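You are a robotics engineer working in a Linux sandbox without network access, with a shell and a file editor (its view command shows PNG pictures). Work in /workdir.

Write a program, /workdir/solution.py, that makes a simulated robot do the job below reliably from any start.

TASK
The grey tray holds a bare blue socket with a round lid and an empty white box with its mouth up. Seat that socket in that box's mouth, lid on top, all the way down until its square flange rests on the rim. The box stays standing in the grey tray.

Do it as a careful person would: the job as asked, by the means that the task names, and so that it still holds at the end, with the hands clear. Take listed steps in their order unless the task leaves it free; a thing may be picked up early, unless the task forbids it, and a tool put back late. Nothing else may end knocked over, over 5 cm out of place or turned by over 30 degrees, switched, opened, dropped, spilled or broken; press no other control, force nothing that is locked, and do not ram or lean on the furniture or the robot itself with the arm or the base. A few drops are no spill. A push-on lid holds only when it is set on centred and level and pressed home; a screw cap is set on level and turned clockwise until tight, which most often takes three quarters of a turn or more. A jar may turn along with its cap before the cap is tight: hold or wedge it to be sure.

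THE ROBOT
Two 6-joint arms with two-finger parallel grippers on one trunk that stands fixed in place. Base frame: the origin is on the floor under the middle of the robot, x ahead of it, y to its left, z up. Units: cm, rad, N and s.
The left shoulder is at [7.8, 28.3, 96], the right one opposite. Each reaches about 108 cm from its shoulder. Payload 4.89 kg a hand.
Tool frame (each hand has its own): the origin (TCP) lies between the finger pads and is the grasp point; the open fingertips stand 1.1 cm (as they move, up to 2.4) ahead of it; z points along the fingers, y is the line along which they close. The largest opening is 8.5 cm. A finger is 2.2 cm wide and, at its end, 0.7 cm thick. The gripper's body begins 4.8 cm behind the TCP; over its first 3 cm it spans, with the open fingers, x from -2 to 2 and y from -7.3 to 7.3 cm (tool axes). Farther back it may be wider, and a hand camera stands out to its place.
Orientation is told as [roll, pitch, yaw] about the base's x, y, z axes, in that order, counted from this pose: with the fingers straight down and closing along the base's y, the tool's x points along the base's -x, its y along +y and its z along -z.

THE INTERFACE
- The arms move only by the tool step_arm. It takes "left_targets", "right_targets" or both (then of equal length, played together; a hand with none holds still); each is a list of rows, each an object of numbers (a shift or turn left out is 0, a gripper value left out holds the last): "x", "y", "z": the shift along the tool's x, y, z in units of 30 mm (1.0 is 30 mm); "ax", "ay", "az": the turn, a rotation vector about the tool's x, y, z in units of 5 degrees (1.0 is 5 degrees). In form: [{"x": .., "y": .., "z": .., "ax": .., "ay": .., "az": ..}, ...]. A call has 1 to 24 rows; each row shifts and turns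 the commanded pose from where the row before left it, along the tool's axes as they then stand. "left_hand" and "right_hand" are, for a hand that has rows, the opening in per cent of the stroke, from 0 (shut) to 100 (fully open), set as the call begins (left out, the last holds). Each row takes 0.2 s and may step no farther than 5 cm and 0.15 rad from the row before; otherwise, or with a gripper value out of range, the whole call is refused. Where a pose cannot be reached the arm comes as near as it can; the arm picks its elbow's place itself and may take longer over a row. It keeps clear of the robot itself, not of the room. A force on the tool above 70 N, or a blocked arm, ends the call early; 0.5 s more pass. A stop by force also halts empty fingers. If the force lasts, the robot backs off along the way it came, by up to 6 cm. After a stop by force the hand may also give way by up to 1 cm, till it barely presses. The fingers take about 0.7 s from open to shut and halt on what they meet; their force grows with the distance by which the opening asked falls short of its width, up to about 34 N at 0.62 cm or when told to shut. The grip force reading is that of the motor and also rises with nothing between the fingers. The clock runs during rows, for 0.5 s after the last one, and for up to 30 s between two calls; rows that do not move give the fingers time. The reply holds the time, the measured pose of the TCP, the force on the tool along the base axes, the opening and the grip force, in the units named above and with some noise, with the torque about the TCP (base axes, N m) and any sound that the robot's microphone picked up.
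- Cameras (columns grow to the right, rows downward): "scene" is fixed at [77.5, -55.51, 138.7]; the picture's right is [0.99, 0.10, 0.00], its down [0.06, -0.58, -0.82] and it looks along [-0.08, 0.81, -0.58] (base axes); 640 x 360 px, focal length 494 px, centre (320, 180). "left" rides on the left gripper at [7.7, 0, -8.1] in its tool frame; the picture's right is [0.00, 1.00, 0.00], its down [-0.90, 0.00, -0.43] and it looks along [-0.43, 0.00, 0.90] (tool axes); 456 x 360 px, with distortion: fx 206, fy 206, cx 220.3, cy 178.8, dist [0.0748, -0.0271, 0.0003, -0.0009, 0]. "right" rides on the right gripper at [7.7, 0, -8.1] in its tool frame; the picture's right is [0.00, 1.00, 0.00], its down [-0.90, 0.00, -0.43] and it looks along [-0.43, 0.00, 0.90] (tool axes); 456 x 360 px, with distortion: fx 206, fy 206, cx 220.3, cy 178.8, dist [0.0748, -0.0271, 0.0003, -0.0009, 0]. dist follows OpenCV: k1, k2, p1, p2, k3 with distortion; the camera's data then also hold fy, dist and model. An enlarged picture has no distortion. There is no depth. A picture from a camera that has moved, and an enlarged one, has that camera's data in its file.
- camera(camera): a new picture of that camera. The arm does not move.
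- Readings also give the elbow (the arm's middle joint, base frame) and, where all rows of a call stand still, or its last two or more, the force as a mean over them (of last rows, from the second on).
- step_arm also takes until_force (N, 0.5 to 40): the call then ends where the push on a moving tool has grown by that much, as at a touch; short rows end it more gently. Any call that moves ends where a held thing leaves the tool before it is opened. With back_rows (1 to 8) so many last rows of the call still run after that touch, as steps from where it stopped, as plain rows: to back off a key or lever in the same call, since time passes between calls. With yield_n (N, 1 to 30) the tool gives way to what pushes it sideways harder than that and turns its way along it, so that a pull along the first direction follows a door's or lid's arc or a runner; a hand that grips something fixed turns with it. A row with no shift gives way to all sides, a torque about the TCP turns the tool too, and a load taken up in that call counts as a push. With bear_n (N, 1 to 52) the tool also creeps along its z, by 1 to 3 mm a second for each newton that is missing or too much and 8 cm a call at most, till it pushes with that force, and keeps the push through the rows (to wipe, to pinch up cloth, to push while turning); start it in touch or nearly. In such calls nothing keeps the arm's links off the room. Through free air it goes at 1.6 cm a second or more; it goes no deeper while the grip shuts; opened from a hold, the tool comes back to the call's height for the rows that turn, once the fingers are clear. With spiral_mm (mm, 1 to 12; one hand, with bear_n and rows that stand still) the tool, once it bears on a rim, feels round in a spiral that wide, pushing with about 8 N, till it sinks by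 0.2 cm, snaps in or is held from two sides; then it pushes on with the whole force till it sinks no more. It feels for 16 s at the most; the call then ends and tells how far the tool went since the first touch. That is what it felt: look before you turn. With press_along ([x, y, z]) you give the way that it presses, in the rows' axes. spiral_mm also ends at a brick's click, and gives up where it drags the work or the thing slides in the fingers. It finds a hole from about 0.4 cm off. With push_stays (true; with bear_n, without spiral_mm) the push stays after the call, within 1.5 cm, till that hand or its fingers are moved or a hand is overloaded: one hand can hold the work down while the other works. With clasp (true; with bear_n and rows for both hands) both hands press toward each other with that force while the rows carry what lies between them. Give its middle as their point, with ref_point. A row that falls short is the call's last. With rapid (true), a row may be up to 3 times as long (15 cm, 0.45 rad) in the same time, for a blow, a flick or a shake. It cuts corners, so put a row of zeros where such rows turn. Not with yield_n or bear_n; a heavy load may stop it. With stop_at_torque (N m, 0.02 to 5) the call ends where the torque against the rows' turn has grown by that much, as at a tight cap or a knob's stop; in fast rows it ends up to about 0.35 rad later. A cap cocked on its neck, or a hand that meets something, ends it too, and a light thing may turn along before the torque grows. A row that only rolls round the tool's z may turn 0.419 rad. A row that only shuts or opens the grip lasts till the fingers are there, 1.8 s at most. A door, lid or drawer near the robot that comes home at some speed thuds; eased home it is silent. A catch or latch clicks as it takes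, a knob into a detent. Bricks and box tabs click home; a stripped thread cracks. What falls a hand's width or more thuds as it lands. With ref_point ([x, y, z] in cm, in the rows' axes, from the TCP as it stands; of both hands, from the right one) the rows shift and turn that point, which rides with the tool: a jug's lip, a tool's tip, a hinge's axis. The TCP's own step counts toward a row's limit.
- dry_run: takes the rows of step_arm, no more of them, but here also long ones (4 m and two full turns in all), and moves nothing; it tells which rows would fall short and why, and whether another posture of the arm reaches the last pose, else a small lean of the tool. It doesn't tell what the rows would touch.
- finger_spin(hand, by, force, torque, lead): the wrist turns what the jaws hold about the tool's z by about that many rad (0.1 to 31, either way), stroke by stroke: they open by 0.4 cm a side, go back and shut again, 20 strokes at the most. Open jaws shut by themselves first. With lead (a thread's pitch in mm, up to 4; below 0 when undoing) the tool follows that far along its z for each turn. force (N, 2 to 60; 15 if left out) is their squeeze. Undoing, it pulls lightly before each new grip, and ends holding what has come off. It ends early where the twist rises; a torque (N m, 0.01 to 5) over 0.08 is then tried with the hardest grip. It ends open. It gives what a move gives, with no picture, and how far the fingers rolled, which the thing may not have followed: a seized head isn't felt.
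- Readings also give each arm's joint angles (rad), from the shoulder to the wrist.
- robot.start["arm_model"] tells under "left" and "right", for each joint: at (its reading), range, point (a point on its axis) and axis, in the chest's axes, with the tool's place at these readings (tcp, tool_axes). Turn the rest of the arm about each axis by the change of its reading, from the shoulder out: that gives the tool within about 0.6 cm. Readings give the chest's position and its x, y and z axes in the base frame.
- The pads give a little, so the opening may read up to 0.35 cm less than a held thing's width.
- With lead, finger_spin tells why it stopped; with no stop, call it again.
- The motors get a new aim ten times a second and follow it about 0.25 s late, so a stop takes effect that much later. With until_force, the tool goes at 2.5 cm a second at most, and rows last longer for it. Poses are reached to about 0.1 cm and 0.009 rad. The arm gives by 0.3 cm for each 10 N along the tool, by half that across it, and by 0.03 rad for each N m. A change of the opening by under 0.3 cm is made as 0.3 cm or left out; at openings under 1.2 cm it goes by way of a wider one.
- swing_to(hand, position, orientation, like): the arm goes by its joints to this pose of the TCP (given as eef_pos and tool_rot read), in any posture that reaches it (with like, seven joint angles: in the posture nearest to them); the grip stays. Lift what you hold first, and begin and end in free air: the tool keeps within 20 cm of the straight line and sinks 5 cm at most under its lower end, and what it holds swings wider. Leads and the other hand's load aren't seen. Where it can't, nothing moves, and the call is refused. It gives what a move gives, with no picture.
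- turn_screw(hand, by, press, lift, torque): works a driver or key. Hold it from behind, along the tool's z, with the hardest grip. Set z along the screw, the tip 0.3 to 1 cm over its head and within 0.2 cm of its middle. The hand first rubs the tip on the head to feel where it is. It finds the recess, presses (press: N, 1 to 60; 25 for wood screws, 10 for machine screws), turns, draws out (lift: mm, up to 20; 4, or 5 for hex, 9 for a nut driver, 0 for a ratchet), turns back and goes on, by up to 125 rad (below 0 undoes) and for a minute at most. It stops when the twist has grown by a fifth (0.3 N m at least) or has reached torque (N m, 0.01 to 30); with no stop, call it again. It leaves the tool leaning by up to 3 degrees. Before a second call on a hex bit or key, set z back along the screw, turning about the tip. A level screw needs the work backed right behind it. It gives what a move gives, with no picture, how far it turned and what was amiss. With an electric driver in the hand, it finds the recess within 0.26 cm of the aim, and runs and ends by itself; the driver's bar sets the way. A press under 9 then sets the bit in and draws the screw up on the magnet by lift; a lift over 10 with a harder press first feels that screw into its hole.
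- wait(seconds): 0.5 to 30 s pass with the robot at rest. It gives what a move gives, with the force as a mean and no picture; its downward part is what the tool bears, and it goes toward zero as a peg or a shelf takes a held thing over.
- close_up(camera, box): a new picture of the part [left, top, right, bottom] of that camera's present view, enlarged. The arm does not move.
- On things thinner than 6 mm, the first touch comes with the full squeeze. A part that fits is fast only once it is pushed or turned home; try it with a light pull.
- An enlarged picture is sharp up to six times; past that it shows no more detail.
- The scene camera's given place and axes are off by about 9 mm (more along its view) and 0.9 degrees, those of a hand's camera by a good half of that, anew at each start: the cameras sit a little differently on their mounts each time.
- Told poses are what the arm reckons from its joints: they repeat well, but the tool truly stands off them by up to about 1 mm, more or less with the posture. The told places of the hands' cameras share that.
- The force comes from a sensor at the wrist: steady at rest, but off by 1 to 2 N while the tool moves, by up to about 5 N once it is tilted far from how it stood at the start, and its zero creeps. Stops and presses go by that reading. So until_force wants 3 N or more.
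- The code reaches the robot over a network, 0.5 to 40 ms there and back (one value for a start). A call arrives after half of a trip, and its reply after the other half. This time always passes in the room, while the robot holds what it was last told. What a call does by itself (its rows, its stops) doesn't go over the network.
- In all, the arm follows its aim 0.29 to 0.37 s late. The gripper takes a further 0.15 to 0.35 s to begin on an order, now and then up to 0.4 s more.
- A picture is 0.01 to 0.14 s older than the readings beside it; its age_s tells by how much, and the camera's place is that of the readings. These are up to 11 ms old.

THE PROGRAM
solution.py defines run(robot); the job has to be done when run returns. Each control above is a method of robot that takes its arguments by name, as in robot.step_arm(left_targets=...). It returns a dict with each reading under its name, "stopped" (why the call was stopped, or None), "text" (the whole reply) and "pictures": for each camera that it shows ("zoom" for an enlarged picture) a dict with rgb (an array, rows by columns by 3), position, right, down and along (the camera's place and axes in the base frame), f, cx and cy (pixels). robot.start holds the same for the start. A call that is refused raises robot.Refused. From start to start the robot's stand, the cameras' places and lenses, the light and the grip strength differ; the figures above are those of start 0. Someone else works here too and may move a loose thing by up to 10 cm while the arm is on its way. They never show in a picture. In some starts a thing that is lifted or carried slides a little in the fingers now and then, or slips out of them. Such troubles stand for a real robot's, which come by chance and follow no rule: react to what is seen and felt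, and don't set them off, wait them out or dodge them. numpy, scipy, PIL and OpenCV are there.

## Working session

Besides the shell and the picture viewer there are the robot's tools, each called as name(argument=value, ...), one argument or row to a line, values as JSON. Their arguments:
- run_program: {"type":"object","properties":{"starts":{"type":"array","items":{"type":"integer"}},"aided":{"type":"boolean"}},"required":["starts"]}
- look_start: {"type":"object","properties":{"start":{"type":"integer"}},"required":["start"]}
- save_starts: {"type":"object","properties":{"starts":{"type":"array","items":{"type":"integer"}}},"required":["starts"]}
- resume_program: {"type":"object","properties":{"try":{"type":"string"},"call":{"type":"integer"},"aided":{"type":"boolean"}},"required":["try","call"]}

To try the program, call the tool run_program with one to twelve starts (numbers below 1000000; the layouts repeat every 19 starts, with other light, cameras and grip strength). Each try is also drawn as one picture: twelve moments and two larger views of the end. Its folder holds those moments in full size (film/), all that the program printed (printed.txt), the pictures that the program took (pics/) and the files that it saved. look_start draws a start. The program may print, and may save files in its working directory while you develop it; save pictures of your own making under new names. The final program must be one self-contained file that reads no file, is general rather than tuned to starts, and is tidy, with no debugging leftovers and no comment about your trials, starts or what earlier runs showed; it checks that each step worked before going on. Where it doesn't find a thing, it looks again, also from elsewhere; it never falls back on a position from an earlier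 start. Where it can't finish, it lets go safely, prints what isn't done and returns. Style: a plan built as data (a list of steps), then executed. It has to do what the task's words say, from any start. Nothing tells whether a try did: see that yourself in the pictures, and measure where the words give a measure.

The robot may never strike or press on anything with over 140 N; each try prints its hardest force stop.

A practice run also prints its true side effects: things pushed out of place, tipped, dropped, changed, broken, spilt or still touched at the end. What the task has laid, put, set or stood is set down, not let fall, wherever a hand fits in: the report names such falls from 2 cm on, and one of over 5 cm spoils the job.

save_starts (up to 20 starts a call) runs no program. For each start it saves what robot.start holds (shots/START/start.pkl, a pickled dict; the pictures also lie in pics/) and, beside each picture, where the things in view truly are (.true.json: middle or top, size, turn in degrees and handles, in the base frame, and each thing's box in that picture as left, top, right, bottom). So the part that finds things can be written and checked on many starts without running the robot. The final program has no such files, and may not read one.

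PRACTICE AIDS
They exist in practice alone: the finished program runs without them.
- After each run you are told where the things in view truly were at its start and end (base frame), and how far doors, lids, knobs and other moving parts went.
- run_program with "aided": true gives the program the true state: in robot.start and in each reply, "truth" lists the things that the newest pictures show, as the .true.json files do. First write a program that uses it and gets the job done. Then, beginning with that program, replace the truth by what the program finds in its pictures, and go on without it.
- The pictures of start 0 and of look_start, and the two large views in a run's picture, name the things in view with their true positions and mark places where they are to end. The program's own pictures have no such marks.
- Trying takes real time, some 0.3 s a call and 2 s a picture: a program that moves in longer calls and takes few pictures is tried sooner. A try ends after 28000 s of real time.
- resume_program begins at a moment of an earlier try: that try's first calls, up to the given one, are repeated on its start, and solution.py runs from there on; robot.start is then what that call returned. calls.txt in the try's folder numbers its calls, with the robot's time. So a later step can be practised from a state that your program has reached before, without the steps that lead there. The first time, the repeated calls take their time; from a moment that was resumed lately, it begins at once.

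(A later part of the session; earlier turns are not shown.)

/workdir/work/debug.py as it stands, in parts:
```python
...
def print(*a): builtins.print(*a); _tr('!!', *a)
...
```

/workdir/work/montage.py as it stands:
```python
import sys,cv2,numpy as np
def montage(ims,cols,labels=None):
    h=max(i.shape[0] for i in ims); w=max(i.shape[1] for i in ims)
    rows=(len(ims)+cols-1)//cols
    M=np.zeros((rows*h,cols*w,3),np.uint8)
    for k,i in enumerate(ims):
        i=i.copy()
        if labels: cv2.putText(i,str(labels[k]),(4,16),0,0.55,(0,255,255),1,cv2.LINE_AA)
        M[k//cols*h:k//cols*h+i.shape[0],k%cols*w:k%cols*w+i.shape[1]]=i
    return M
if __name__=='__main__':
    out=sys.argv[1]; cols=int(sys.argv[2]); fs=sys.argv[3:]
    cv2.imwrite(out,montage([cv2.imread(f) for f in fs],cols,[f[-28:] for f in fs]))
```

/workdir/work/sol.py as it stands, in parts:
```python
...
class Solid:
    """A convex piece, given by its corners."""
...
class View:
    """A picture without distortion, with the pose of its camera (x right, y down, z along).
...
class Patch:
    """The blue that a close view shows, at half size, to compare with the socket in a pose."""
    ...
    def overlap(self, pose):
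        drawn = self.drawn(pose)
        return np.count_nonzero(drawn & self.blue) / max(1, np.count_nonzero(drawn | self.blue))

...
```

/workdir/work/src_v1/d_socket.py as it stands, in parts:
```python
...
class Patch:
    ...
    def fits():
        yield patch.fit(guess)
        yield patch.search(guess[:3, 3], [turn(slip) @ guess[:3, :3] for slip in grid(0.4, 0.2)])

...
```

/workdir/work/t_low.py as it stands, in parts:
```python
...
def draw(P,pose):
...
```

run_program(
  starts=[76,47,64,79,80,98,99,114],
)

```text
start 76: the program ran to its end; ended at 382 s after 255 calls; force stops 0; side effects: none; picture: runs/017_start76/film.png
truly, at the start (base frame, cm): lidded socket middle [93.1, -1.6, 80.1], turned -90.0 degrees; socket box mouth top [93.0, 10.4, 80.1], turned -90.0 degrees
truly, at the end (base frame, cm): lidded socket middle [92.9, 10.4, 81.9], turned 90.0 degrees; socket box mouth top [93.0, 10.3, 80.1], turned -90.0 degrees
truly, parts that move: socket lid turns from 0 (shut) to 115 (open) degrees: -0 at the start, -0 to -0 on the way, -0 at the end; gasket carton right flap turns from -90 (shut) to 0 (open) degrees: 0 at the start, 0 to 0 on the way, 0 at the end; gasket carton front flap turns from -90 (shut) to 8 (open) degrees: 8 at the start, 8 to 8 on the way, 8 at the end; socket lid turns from 0 (shut) to 115 (open) degrees: -0 at the start, -0 to -0 on the way, -0 at the end; socket lid turns from 0 (shut) to 115 (open) degrees: -0 at the start, -0 to -0 on the way, -0 at the end; socket lid turns from 0 (shut) to 115 (open) degrees: -0 at the start, -0 to -0 on the way, -0 at the end; socket lid turns from 0 (shut) to 115 (open) degrees: -0 at the start, -0 to -0 on the way, -0 at the end; socket lid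 turns from 0 (shut) to 115 (open) degrees: -0 at the start, -0 to -0 on the way, -0 at the end
lift the socket: the left hand's move ended early (stopped in row 5 (left hand): the held thing left the tool; the commanded pose is now the measured one)
lift the socket: (dropped on purpose)
carry the socket: the socket is not seen as it was gripped
lift the socket: the socket is not seen as it was gripped
check the seat: the socket is not seated yet
lift the socket: the right hand's move ended early (stopped in row 5 (right hand): the held thing left the tool; the commanded pose is now the measured one)
lift the socket: the right hand's move ended early (stopped in row 5 (right hand): the held thing left the tool; the commanded pose is now the measured one)
The socket is seated in the box.

start 47: the program ran to its end; ended at 88 s after 58 calls; force stops 0; side effects: none; picture: runs/017_start47/film.png
truly, at the start (base frame, cm): lidded socket middle [98.1, -6.6, 80.1], turned -90.0 degrees; socket box mouth top [98.0, 5.4, 80.1], turned -90.0 degrees
truly, at the end (base frame, cm): lidded socket middle [98.0, 5.2, 81.9], turned -180.0 degrees; socket box mouth top [98.0, 5.4, 80.1], turned -90.0 degrees
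truly, parts that move: socket lid turns from 0 (shut) to 115 (open) degrees: -0 at the start, -0 to -0 on the way, -0 at the end; gasket carton front flap turns from -90 (shut) to 8 (open) degrees: 8 at the start, 8 to 8 on the way, 8 at the end; gasket carton right flap turns from -90 (shut) to 0 (open) degrees: 0 at the start, 0 to 0 on the way, 0 at the end; socket lid turns from 0 (shut) to 115 (open) degrees: -0 at the start, -0 to -0 on the way, -0 at the end; socket lid turns from 0 (shut) to 115 (open) degrees: -0 at the start, -0 to -0 on the way, -0 at the end; socket lid turns from 0 (shut) to 115 (open) degrees: -0 at the start, -0 to -0 on the way, -0 at the end; socket lid turns from 0 (shut) to 115 (open) degrees: -0 at the start, -0 to -0 on the way, -0 at the end; socket lid turns from 0 (shut) to 115 (open) degrees: -0 at the start, -0 to -0 on the way, -0 at the end
lift the socket: (dropped on purpose)
The socket is seated in the box.

start 64: the program ran to its end; ended at 76 s after 59 calls; force stops 0; side effects: none; picture: runs/017_start64/film.png
truly, at the start (base frame, cm): lidded socket middle [98.1, -6.6, 80.1], turned -90.0 degrees; socket box mouth top [98.0, 5.4, 80.1], turned -90.0 degrees; cable gland middle [91.1, 7.2, 79.2], turned 125.0 degrees
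truly, at the end (base frame, cm): lidded socket middle [98.3, 5.5, 81.9], turned -89.0 degrees; socket box mouth top [98.2, 5.5, 80.1], turned -89.0 degrees
truly, parts that move: socket lid turns from 0 (shut) to 115 (open) degrees: -0 at the start, -0 to -0 on the way, -0 at the end; gasket carton front flap turns from -90 (shut) to 8 (open) degrees: 8 at the start, 8 to 8 on the way, 8 at the end; gasket carton right flap turns from -90 (shut) to 0 (open) degrees: 0 at the start, 0 to 0 on the way, 0 at the end; socket lid turns from 0 (shut) to 115 (open) degrees: -0 at the start, -0 to -0 on the way, -0 at the end; socket lid turns from 0 (shut) to 115 (open) degrees: -0 at the start, -0 to -0 on the way, -0 at the end; socket lid turns from 0 (shut) to 115 (open) degrees: -0 at the start, -0 to -0 on the way, -0 at the end; socket lid turns from 0 (shut) to 115 (open) degrees: -0 at the start, -0 to -0 on the way, -0 at the end; socket lid turns from 0 (shut) to 115 (open) degrees: -0 at the start, -0 to -0 on the way, -0 at the end
lift the socket: (dropped on purpose)
The socket is seated in the box.

start 79: the program ran to its end; ended at 154 s after 106 calls; force stops 0; side effects: none; picture: runs/017_start79/film.png
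truly, at the start (base frame, cm): lidded socket middle [93.1, -1.6, 80.1], turned -90.0 degrees; socket box mouth top [93.0, 10.4, 80.1], turned -90.0 degrees; socket lid middle [92.9, -1.6, 81.8], turned to -0.0 degrees (shut 0.0, open 115.0); grey parts tray middle [90.0, 4.4, 78.7], turned -90.0 degrees; cable gland middle [86.1, 12.2, 79.2], turned 125.0 degrees; socket box middle [93.0, 10.4, 80.4], turned -90.0 degrees
truly, at the end (base frame, cm): lidded socket middle [93.0, 10.5, 81.9], turned 0.0 degrees; socket box mouth top [93.0, 10.3, 80.1], turned -90.0 degrees
truly, parts that move: socket lid turns from 0 (shut) to 115 (open) degrees: -0 at the start, -0 to -0 on the way, -0 at the end; gasket carton front flap turns from -90 (shut) to 8 (open) degrees: 8 at the start, 8 to 8 on the way, 8 at the end; gasket carton right flap turns from -90 (shut) to 0 (open) degrees: 0 at the start, 0 to 0 on the way, 0 at the end; socket lid turns from 0 (shut) to 115 (open) degrees: -0 at the start, -0 to -0 on the way, -0 at the end; socket lid turns from 0 (shut) to 115 (open) degrees: -0 at the start, -0 to -0 on the way, -0 at the end; socket lid turns from 0 (shut) to 115 (open) degrees: -0 at the start, -0 to -0 on the way, -0 at the end; socket lid turns from 0 (shut) to 115 (open) degrees: -0 at the start, -0 to -0 on the way, -0 at the end; socket lid turns from 0 (shut) to 115 (open) degrees: -0 at the start, -0 to -0 on the way, -0 at the end
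lift the socket: (dropped on purpose)
check the seat: the socket is not seated yet
The socket is seated in the box.

start 80: the program ran to its end; ended at 123 s after 91 calls; force stops 0; side effects: none; picture: runs/017_start80/film.png
truly, at the start (base frame, cm): lidded socket middle [98.1, -11.6, 80.1], turned -90.0 degrees; socket box mouth top [98.0, 0.4, 80.1], turned -90.0 degrees
truly, at the end (base frame, cm): lidded socket middle [98.1, 0.4, 81.9], turned -90.0 degrees; socket box mouth top [98.0, 0.4, 80.1], turned -90.0 degrees
truly, parts that move: socket lid turns from 0 (shut) to 115 (open) degrees: -0 at the start, -0 to -0 on the way, -0 at the end; gasket carton front flap turns from -90 (shut) to 8 (open) degrees: 8 at the start, 8 to 8 on the way, 8 at the end; gasket carton right flap turns from -90 (shut) to 0 (open) degrees: 0 at the start, 0 to 0 on the way, 0 at the end; socket lid turns from 0 (shut) to 115 (open) degrees: -0 at the start, -0 to -0 on the way, -0 at the end; socket lid turns from 0 (shut) to 115 (open) degrees: -0 at the start, -0 to -0 on the way, -0 at the end; socket lid turns from 0 (shut) to 115 (open) degrees: -0 at the start, -0 to -0 on the way, -0 at the end; socket lid turns from 0 (shut) to 115 (open) degrees: -0 at the start, -0 to -0 on the way, -0 at the end; socket lid turns from 0 (shut) to 115 (open) degrees: -0 at the start, -0 to -0 on the way, -0 at the end
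lift the socket: (dropped on purpose)
check the seat: the socket is not seated yet
The socket is seated in the box.

start 98: the program ran to its end; ended at 149 s after 104 calls; force stops 0; side effects: none; picture: runs/017_start98/film.png
truly, at the start (base frame, cm): lidded socket middle [93.1, -1.6, 80.1], turned -90.0 degrees; socket box mouth top [93.0, 10.4, 80.1], turned -90.0 degrees; cable gland middle [86.1, 12.2, 79.2], turned 125.0 degrees; socket box middle [93.0, 10.4, 80.4], turned -90.0 degrees
truly, at the end (base frame, cm): lidded socket middle [93.0, 10.6, 81.9], turned 0.0 degrees; socket box mouth top [93.0, 10.5, 80.1], turned -90.0 degrees
truly, parts that move: socket lid turns from 0 (shut) to 115 (open) degrees: -0 at the start, -0 to -0 on the way, -0 at the end; gasket carton front flap turns from -90 (shut) to 8 (open) degrees: 8 at the start, 8 to 8 on the way, 8 at the end; gasket carton right flap turns from -90 (shut) to 0 (open) degrees: 0 at the start, 0 to 0 on the way, 0 at the end; socket lid turns from 0 (shut) to 115 (open) degrees: -0 at the start, -0 to -0 on the way, -0 at the end; socket lid turns from 0 (shut) to 115 (open) degrees: -0 at the start, -0 to -0 on the way, -0 at the end; socket lid turns from 0 (shut) to 115 (open) degrees: -0 at the start, -0 to -0 on the way, -0 at the end; socket lid turns from 0 (shut) to 115 (open) degrees: -0 at the start, -0 to -0 on the way, -0 at the end; socket lid turns from 0 (shut) to 115 (open) degrees: -0 at the start, -0 to -0 on the way, -0 at the end
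lift the socket: (dropped on purpose)
check the seat: the socket is not seated yet
The socket is seated in the box.

start 99: the program ran to its end; ended at 151 s after 102 calls; force stops 0; side effects: none; picture: runs/017_start99/film.png
truly, at the start (base frame, cm): lidded socket middle [98.1, -11.6, 80.1], turned -90.0 degrees; socket box mouth top [98.0, 0.4, 80.1], turned -90.0 degrees
truly, at the end (base frame, cm): lidded socket middle [98.0, 0.5, 81.9], turned -90.0 degrees; socket box mouth top [98.0, 0.5, 80.1], turned -90.0 degrees
truly, parts that move: socket lid turns from 0 (shut) to 115 (open) degrees: -0 at the start, -0 to -0 on the way, -0 at the end; gasket carton front flap turns from -90 (shut) to 8 (open) degrees: 8 at the start, 8 to 8 on the way, 8 at the end; gasket carton right flap turns from -90 (shut) to 0 (open) degrees: 0 at the start, 0 to 0 on the way, 0 at the end; socket lid turns from 0 (shut) to 115 (open) degrees: -0 at the start, -0 to -0 on the way, -0 at the end; socket lid turns from 0 (shut) to 115 (open) degrees: -0 at the start, -0 to -0 on the way, -0 at the end; socket lid turns from 0 (shut) to 115 (open) degrees: -0 at the start, -0 to -0 on the way, -0 at the end; socket lid turns from 0 (shut) to 115 (open) degrees: -0 at the start, -0 to -0 on the way, -0 at the end; gasket carton back flap turns from -90 (shut) to 0 (open) degrees: -1.6 at the start, -1.6 to -1.6 on the way, -1.6 at the end
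approach the socket: the socket is no longer where it was
lift the socket: (dropped on purpose)
check the seat: the socket is not seated yet
The socket is seated in the box.

start 114: the program ran to its end; ended at 925 s after 521 calls; force stops 0; side effects: none; picture: runs/017_start114/film.png
truly, at the start (base frame, cm): lidded socket middle [93.1, -1.6, 80.1], turned -90.0 degrees; socket box mouth top [93.0, 10.4, 80.1], turned -90.0 degrees; cable gland middle [86.1, 12.2, 79.2], turned 125.0 degrees; socket box middle [93.0, 10.4, 80.4], turned -90.0 degrees
truly, at the end (base frame, cm): lidded socket middle [105.9, -1.0, 80.1], turned -48.0 degrees; socket box mouth top [93.0, 10.4, 80.1], turned -90.0 degrees; socket lid middle [104.7, 0.0, 80.7], turned to -0.0 degrees (shut 0.0, open 115.0); socket box middle [93.0, 10.4, 80.4], turned -90.0 degrees; grey parts tray middle [90.0, 4.4, 78.7], turned -90.0 degrees; cable gland middle [86.1, 12.2, 79.2], turned 125.0 degrees; screw middle [119.6, -7.1, 82.6], turned -90.0 degrees; screw middle [119.6, -10.9, 82.6], turned -90.0 degrees; socket lid middle [121.4, -9.0, 83.5], turned to -0.0 degrees (shut 0.0, open 115.0); gasket middle [121.5, -9.0, 82.3], turned -90.0 degrees; lidded socket middle [121.6, -9.0, 81.8], turned -90.0 degrees; screw middle [123.4, -7.1, 82.6], turned -90.0 degrees; socket with four started screws middle [121.5, -9.0, 80.1], turned -90.0 degrees; gasket carton middle [117.5, 21.6, 80.7], turned -98.0 degrees; socket lid middle [121.4, -18.5, 83.5], turned to -0.0 degrees (shut 0.0, open 115.0); gasket middle [121.5, -18.5, 82.3], turned -90.0 degrees
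truly, parts that move: socket lid turns from 0 (shut) to 115 (open) degrees: -0 at the start, -0 to -0 on the way, -0 at the end; gasket carton right flap turns from -90 (shut) to 0 (open) degrees: 0 at the start, 0 to 0 on the way, 0 at the end; gasket carton front flap turns from -90 (shut) to 8 (open) degrees: 8 at the start, 8 to 8 on the way, 8 at the end; socket lid turns from 0 (shut) to 115 (open) degrees: -0 at the start, -0 to -0 on the way, -0 at the end; socket lid turns from 0 (shut) to 115 (open) degrees: -0 at the start, -0 to -0 on the way, -0 at the end; socket lid turns from 0 (shut) to 115 (open) degrees: -0 at the start, -0 to -0 on the way, -0 at the end; socket lid turns from 0 (shut) to 115 (open) degrees: -0 at the start, -0 to -0 on the way, -0 at the end; socket lid turns from 0 (shut) to 115 (open) degrees: -0 at the start, -0 to -0 on the way, -0 at the end
lift the socket: (dropped on purpose)
check the box: the arm cannot bring the socket there as it is now held
check the box: the arm cannot bring the socket there as it is now held
check the box: the arm cannot bring the socket there as it is now held
check the box: the arm cannot bring the socket there as it is now held
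check the box: the arm cannot bring the socket there as it is now held
check the box: the arm cannot bring the socket there as it is now held
check the box: the arm cannot bring the socket there as it is now held
check the box: the arm cannot bring the socket there as it is now held
check the box: the arm cannot bring the socket there as it is now held
check the box: the arm cannot bring the socket there as it is now held
check the box: the arm cannot bring the socket there as it is now held
check the box: the arm cannot bring the socket there as it is now held
check the box: the arm cannot bring the socket there as it is now held
check the box: the arm cannot bring the socket there as it is now held
check the box: the arm cannot bring the socket there as it is now held
check the box: the arm cannot bring the socket there as it is now held
check the box: the arm cannot bring the socket there as it is now held
check the box: the arm cannot bring the socket there as it is now held
check the box: the arm cannot bring the socket there as it is now held
check the box: the arm cannot bring the socket there as it is now held
Not done: check the box, carry the socket, lower the socket, let go, check the seat, withdraw the hand.
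```

```bash
cd /workdir; sed -n '/dropped on purpose/,$p' runs/017_start114/trace.txt | cut -c1-200 | grep -v '^      fit' | head -50; echo; grep '^==\|^!!\|stopped\|transfer\|slide\|best' runs/017_start76/trace.txt | grep -v '== \(find the box\|choose\|reach\|grip\|check the box\)' | cut -c1-180 | head -90
```

```text
!! lift the socket: (dropped on purpose)
   24 wait right 0 {} t 31.8 [92.14, -1.45, 88.04] w 0.0 F [1.2, -3.0, -1.1] 
   25 step_arm right 6 {} t 33.7 [88.99, -1.28, 92.16] w 0.0 F [1.2, -2.9, -1.1] 
   26 step_arm right 4 {'right_hand': 100.0} t 36.1 [88.99, -1.28, 92.16] w 8.48 F [1.0, -3.1, -1.2] 
   27 swing_to right 0 {} t 37.4 [82.25, 0.3, 92.63] w 8.48 F [1.0, -2.0, -0.6] 
   28 wait right 0 {} t 38.5 [82.28, 0.3, 92.64] w 8.48 F [0.6, -2.0, -1.0] 
   29 camera {'camera': 'right'} 
   30 close_up {'camera': 'right', 'box': [143, 56, 234, 128]} 
      best 0.96
== find the socket (1.0s) S [105.26   0.95  80.15] yaw 42.0 tilt 65.6 B [92.95 10.4  82.4 ] yaw -0.0 tilt 0.0
   31 close_up {'camera': 'right', 'box': [77, 134, 162, 201]} 
      outline 1.00 [93.   10.37 82.41] yaw -0.0 tilt 0.0
== find the box (0.4s) S [105.26   0.95  80.15] yaw 42.0 tilt 65.6 B [93.   10.37 82.41] yaw -0.0 tilt 0.0
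== choose a grip (0.1s) S [105.26   0.95  80.15] yaw 42.0 tilt 65.6 B [93.   10.37 82.41] yaw -0.0 tilt 0.0
   transfer left 5.5 6.5 cost 8.7 to [93.   10.37 82.41] yaw -90.0 tilt 0.0 [array([ 1.21,  2.5 , 90.14]), array([  6.  ,   0.03, 105.59])] z [ 0.54 -0.54 -0.64] [ 0.27 -0.05 -0.96]
   32 swing_to right 0 {} t 43.5 [51.99, -42.03, 108.05] w 8.48 F [0.7, -0.5, -0.3] 
   33 wait right 0 {} t 44.5 [52.01, -41.96, 108.03] w 8.48 F [0.6, -0.3, -0.4] 
   34 swing_to left 0 {} t 48.5 [101.77, 4.54, 92.21] w 8.52 F [1.6, -0.7, -0.8] 
   35 wait right 0 {} t 49.5 [52.01, -41.96, 108.03] w 8.48 F [0.4, -0.3, -0.4] 
   36 close_up {'camera': 'left', 'box': [46, 86, 393, 360]} 
      outline 0.97 [101.48   5.14  92.74] yaw -62.1 tilt 130.3
   37 step_arm left 4 {'left_hand': 76.47058823529412} t 52.6 [101.76, 4.54, 92.21] w 6.52 F [1.6, -0.3, -0.9] 
   38 step_arm left 7 {} t 54.7 [101.77, 4.46, 83.7] w 6.52 F [1.8, -0.9, -0.8] 
   39 close_up {'camera': 'left', 'box': [148, 136, 284, 243]} 
      best 0.97
== approach the socket (0.9s) S [105.29   0.95  80.26] yaw 42.0 tilt 65.4 B [93.   10.37 82.41] yaw -0.0 tilt 0.0
   40 step_arm left 3 {} t 56.1 [101.82, 4.6, 83.84] w 6.52 F [1.6, -1.0, -1.1] 
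   41 step_arm left 10 {'until_force': 8} t 58.7 [103.68, 2.63, 81.58] w 6.52 F [1.3, -1.0, -0.7] 
== reach round the socket (0.0s) S [105.29   0.95  80.26] yaw 42.0 tilt 65.4 B [93.   10.37 82.41] yaw -0.0 tilt 0.0
   42 step_arm left 4 {'left_hand': 0.0} t 61.4 [103.68, 2.64, 81.6] w 5.6 F [1.0, -0.8, -0.9] 
== grip the socket (0.0s) S [105.29   0.95  80.26] yaw 42.0 tilt 65.4 B [93.   10.37 82.41] yaw -0.0 tilt 0.0
   43 close_up {'camera': 'left', 'box': [129, 149, 301, 285]} 
      best 0.94
      slide 0.06 cm 0.2 deg
   44 step_arm left 6 {} t 63.4 [103.72, 2.58, 86.73] w 5.6 F [1.6, -1.4, -2.1] 
   45 close_up {'camera': 'left', 'box': [130, 149, 302, 284]} 
      best 0.93
      slide 0.02 cm 0.1 deg
== lift the socket (0.2s) S [105.29   0.83  85.36] yaw 41.9 tilt 65.2 B [93.   10.37 82.41] yaw -0.0 tilt 0.0
   46 camera {'camera': 'left'} 
== check the box (0.1s) S [105.29   0.83  85.36] yaw 41.9 tilt 65.2 B [93.   10.37 82.41] yaw -0.0 tilt 0.0
!! check the box: the arm cannot bring the socket there as it is now held
   47 wait right 0 {} t 65.2 [52.01, -41.96, 108.03] w 8.48 F [0.3, -0.4, -0.4] 
   48 step_arm left 6 {} t 67.0 [103.66, 2.64, 86.62] w 5.6 F [1.7, -0.9, -1.5] 
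   49 step_arm left 19 {'until_force': 4} t 71.5 [103.65, 2.64, 81.6] w 5.6 F [1.7, -1.1, -0.2] stopped in row 19 (left hand): the force on the tool changed by as much as was asked; the commanded pose
   50 step_arm left 4 {'left_hand': 76.47058823529412} t 73.4 [103.65, 2.64, 81.6] w 6.48 F [1.4, -0.9, -0.9] 
   51 step_arm left 9 {} t 75.8 [101.73, 4.47, 92.24] w 6.48 F [1.6, -0.9, -1.7] 
   52 swing_to left 0 {} t 82.5 [93.8, 0.89, 92.62] w 6.48 F [1.8, -2.4, -0.8] 
   53 wait right 0 {} t 83.5 [52.0, -41.96, 108.03] w 8.48 F [0.2, -0.5, -0.6] 
   54 step_arm left 4 {'left_hand': 100.0} t 85.6 [93.81, 0.91, 92.61] w 8.48 F [1.9, -2.0, -0.2] 

== find the tray (0.0s) S None B None
      best 0.95
== find the socket (1.5s) S [93.05 -1.57 80.76] yaw 0.1 tilt 0.1 B None
   transfer left 4.4 5.4 cost 1.0 to [92.99 10.4  82.63] yaw 0.1 tilt 0.0 [array([ 6.18, -2.61, 93.24]), array([12.31, -2.73, 94.72])] z [ 0.72  0.19 -0.67] [ 0.72  0.19 -0.67]
      best 0.96
== approach the socket (0.1s) S [93.07 -1.61 80.76] yaw 0.1 tilt 0.2 B [92.99 10.4  82.63] yaw 0.1 tilt 0.0
      best 0.94
      slide 0.02 cm 0.4 deg
   19 step_arm left 6 {} t 23.9 [92.22, -1.82, 88.06] w 2.6 F [-0.6, 2.8, -1.0] stopped in row 5 (left hand): the held thing left the tool; the commanded pose is now the measured o
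== lift the socket (0.1s) S [93.05 -1.57 80.78] yaw -0.1 tilt 0.3 B [92.99 10.4  82.63] yaw 0.1 tilt 0.0
!! lift the socket: the left hand's move ended early (stopped in row 5 (left hand): the held thing left the tool; the commanded pose is now the measured one)
      best 0.91
== find the socket (0.6s) S [92.74 -5.21 80.56] yaw 8.1 tilt 67.8 B [92.99 10.4  82.63] yaw 0.1 tilt 0.0
   transfer right 5.5 6.5 cost 8.7 to [92.99 10.39 82.62] yaw 90.1 tilt 0.0 [array([  2.98,  -1.59, 104.21]), array([ 6.04, -2.97, 90.44])] z [ 0.11  0.23 -0.97] [ 0.82  0.14 -0.56
      best 0.88
== approach the socket (0.9s) S [92.7  -5.32 80.64] yaw 7.6 tilt 67.7 B [92.99 10.39 82.62] yaw 0.1 tilt 0.0
      best 0.81
      slide 0.09 cm 1.9 deg
      best 0.91
      slide 0.06 cm 1.0 deg
== lift the socket (0.8s) S [92.67 -5.3  85.44] yaw 8.3 tilt 67.6 B [92.99 10.39 82.62] yaw 0.1 tilt 0.0
!! lift the socket: (dropped on purpose)
      best 0.77
== find the socket (12.8s) S [93.69 -5.39 80.11] yaw 156.0 tilt 161.3 B [92.99 10.39 82.62] yaw 0.1 tilt 0.0
   transfer right 5.15 6.15 cost 2.0 to [ 84.1  -18.36  80.77] yaw -165.0 tilt 67.0 [array([ 9.45, -0.94, 94.99]), array([ 7.76, -1.37, 97.99])] z [ 0.32  0.59 -0.74] [ 0.21 -0.77 
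      best 0.74
== approach the socket (0.5s) S [93.74 -5.13 80.2 ] yaw 156.1 tilt 162.9 B [93.02 10.18 82.61] yaw -0.1 tilt 0.0
      best 0.80
      slide 0.56 cm 3.1 deg
      best 0.74
      slide 1.17 cm 5.8 deg
== lift the socket (0.9s) S [93.59 -5.87 85.27] yaw 154.1 tilt 165.4 B [93.02 10.18 82.61] yaw -0.1 tilt 0.0
      best 0.76
== carry the socket (0.7s) S [93.59 -5.87 85.27] yaw 154.1 tilt 165.4 B [93.02 10.18 82.61] yaw -0.1 tilt 0.0
!! carry the socket: the socket is not seen as it was gripped
   87 step_arm right 19 {'until_force': 4} t 131.2 [93.23, -6.18, 81.89] w 5.16 F [2.2, -0.8, 1.1] stopped in row 18 (right hand): the force on the tool changed by as much as was a
      best 0.78
== find the socket (12.1s) S [93.78 -5.25 80.07] yaw 155.5 tilt 162.2 B [93.02 10.18 82.61] yaw -0.1 tilt 0.0
   transfer right 3.5 4.5 cost 3.0 to [ 84.16 -18.28  80.76] yaw 180.0 tilt 67.0 [array([10.41,  2.29, 90.32]), array([  3.33,   2.01, 102.47])] z [ 0.38  0.72 -0.58] [-0.   -0.66 
      best 0.84
== approach the socket (0.7s) S [93.76 -5.21 80.12] yaw 156.0 tilt 164.3 B [93.05 10.19 82.59] yaw -0.1 tilt 0.0
      best 0.68
      slide 0.14 cm 0.2 deg
      best 0.60
== lift the socket (1.2s) S [93.87 -5.25 80.11] yaw 156.0 tilt 164.6 B [93.05 10.19 82.59] yaw -0.1 tilt 0.0
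!! lift the socket: the socket is not seen as it was gripped
   128 step_arm right 19 {'until_force': 4} t 195.3 [93.23, -6.05, 82.44] w 3.6 F [2.0, -0.4, 1.8] stopped in row 19 (right hand): the force on the tool changed by as much as was a
      best 0.88
== find the socket (9.3s) S [91.11  1.4  79.79] yaw -28.4 tilt 178.5 B [93.05 10.19 82.59] yaw -0.1 tilt 0.0
   transfer right 3.5 4.0 cost 3.0 to [ 84.34 -19.19  80.91] yaw 120.0 tilt 82.0 [array([ 4.52, -2.48, 86.14]), array([  4.8 ,  -2.23, 105.46])] z [ 0.78 -0.42 -0.46] [-0.28  0.48 
      best 0.86
== approach the socket (0.3s) S [91.09  1.4  79.76] yaw -28.4 tilt 179.9 B [93.06 10.22 82.58] yaw -0.1 tilt 0.0
      best 0.76
      slide 0.04 cm 3.2 deg
      best 0.80
      slide 0.05 cm 2.9 deg
== lift the socket (1.0s) S [91.09  1.36 84.47] yaw -28.3 tilt 179.8 B [93.06 10.22 82.58] yaw -0.1 tilt 0.0
      best 0.83
      slide 0.35 cm 5.3 deg
== carry the socket (0.4s) S [ 84.44 -19.26  85.92] yaw 145.5 tilt 79.9 B [93.06 10.22 82.58] yaw -0.1 tilt 0.0
   171 step_arm right 3 {'until_force': 4} t 262.6 [85.45, -21.18, 81.46] w 3.56 F [1.5, -0.6, 0.3] stopped in row 3 (right hand): the force on the tool changed by as much as was a
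      best 0.84
      slide 0.05 cm 1.7 deg
== lower the socket (0.5s) S [ 84.4  -19.21  80.63] yaw 122.1 tilt 82.0 B [93.06 10.22 82.58] yaw -0.1 tilt 0.0
== let go (0.0s) S [ 84.4  -19.21  80.63] yaw 122.1 tilt 82.0 B [93.06 10.22 82.58] yaw -0.1 tilt 0.0
      best 0.92
== check the seat (0.8s) S [ 84.86 -19.28  80.07] yaw 124.2 tilt 65.6 B [93.06 10.22 82.58] yaw -0.1 tilt 0.0
!! check the seat: the socket is not seated yet
   transfer right 4.4 5.4 cost 1.0 to [93.04 10.18 82.56] yaw 89.9 tilt 0.0 [array([ 13.26,   1.2 , 104.66]), array([ 1.22,  2.06, 94.75])] z [ 0.14 -0.11 -0.98] [ 0.07  0.83 -0.56
      best 0.97
== approach the socket (0.1s) S [ 84.8  -19.22  80.35] yaw 123.0 tilt 66.7 B [93.04 10.18 82.56] yaw -0.1 tilt 0.0
      best 0.92
      slide 0.12 cm 0.8 deg
   193 step_arm right 6 {} t 295.6 [83.64, -17.65, 87.28] w 3.31 F [0.8, -0.3, -0.1] stopped in row 5 (right hand): the held thing left the tool; the commanded pose is now the meas
== lift the socket (0.1s) S [ 84.73 -19.24  80.4 ] yaw 124.7 tilt 66.9 B [93.04 10.18 82.56] yaw -0.1 tilt 0.0
!! lift the socket: the right hand's move ended early (stopped in row 5 (right hand): the held thing left the tool; the commanded pose is now the measured one)
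      best 0.98
== find the socket (0.5s) S [ 87.42 -18.93  80.34] yaw 131.3 tilt 1.0 B [93.04 10.18 82.56] yaw -0.1 tilt 0.0
   transfer right 4.4 5.4 cost 0.3 to [93.05 10.23 82.56] yaw 179.9 tilt 0.0 [array([12.16, -2.01, 95.87]), array([ 3.1 , -2.71, 94.73])] z [ 0.44 -0.61 -0.66] [ 0.74 -0.07 -0.67]
      best 0.94
== approach the socket (0.1s) S [ 87.34 -18.86  80.47] yaw 131.7 tilt 0.6 B [93.05 10.23 82.56] yaw -0.1 tilt 0.0
      best 0.91
      slide 0.08 cm 0.4 deg
   214 step_arm right 6 {} t 327.3 [86.91, -18.15, 88.25] w 3.31 F [0.8, 1.3, 0.6] stopped in row 5 (right hand): the held thing left the tool; the commanded pose is now the measur
== lift the socket (0.1s) S [ 87.37 -18.85  80.44] yaw 132.1 tilt 0.4 B [93.05 10.23 82.56] yaw -0.1 tilt 0.0
!! lift the socket: the right hand's move ended early (stopped in row 5 (right hand): the held thing left the tool; the commanded pose is now the measured one)
      best 0.96
== find the socket (0.4s) S [ 87.38 -19.61  80.36] yaw 136.6 tilt 0.5 B [93.05 10.23 82.56] yaw -0.1 tilt 0.0
   transfer right 4.4 5.4 cost 1.0 to [93.06 10.18 82.55] yaw 179.9 tilt 0.0 [array([15.8 , -2.34, 97.21]), array([ 3.43, -2.84, 97.77])] z [ 0.5  -0.41 -0.76] [ 0.64  0.05 -0.77]
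      best 0.95
```

```bash
cd /workdir; cat > work/t_fits.py <<'EOF'
from t_low import *
import glob
def load(d):
    for dct,pose,q in pickle.load(open(d+'/fits.pkl','rb')):
        v=View.__new__(View); v.__dict__.update(dct); v.rgb=np.float32(v.rgb)
        red,green,blue=cv2.split(cv2.GaussianBlur(v.rgb,(0,0),0.8))
        v.grey=(red+green+blue)/3; v.blue=blue-(red+green)/2; v.is_blue=blue-np.maximum(red,green)>0.14*(blue+40)
        v.screens=[(Solid(c),T) for c,T in v.screens]
        yield v,pose,q
if __name__=='__main__':
    ims=[];lab=[]
    for d in sorted(sum([glob.glob('runs/%s*'%p) for p in sys.argv[2:]],[])):
        for k,(v,pose,q) in enumerate(load(d)):
            if q<float(sys.argv[1]) and pose[2,2]<-.5 and k%2==0:
                P=Patch(v); ims+=[np.uint8(np.clip(v.rgb[...,::-1]*1.5,0,255)),draw(P,pose)]; lab+=['%s %d'%(d[5:],k),'q%.2f ov%.2f'%(q,P.overlap(pose))]
    print(len(ims)); cv2.imwrite('work/m.png',montage(ims[:16],4,lab))
EOF
python3 work/t_fits.py 0.8 017_start76
```

```text
18
```

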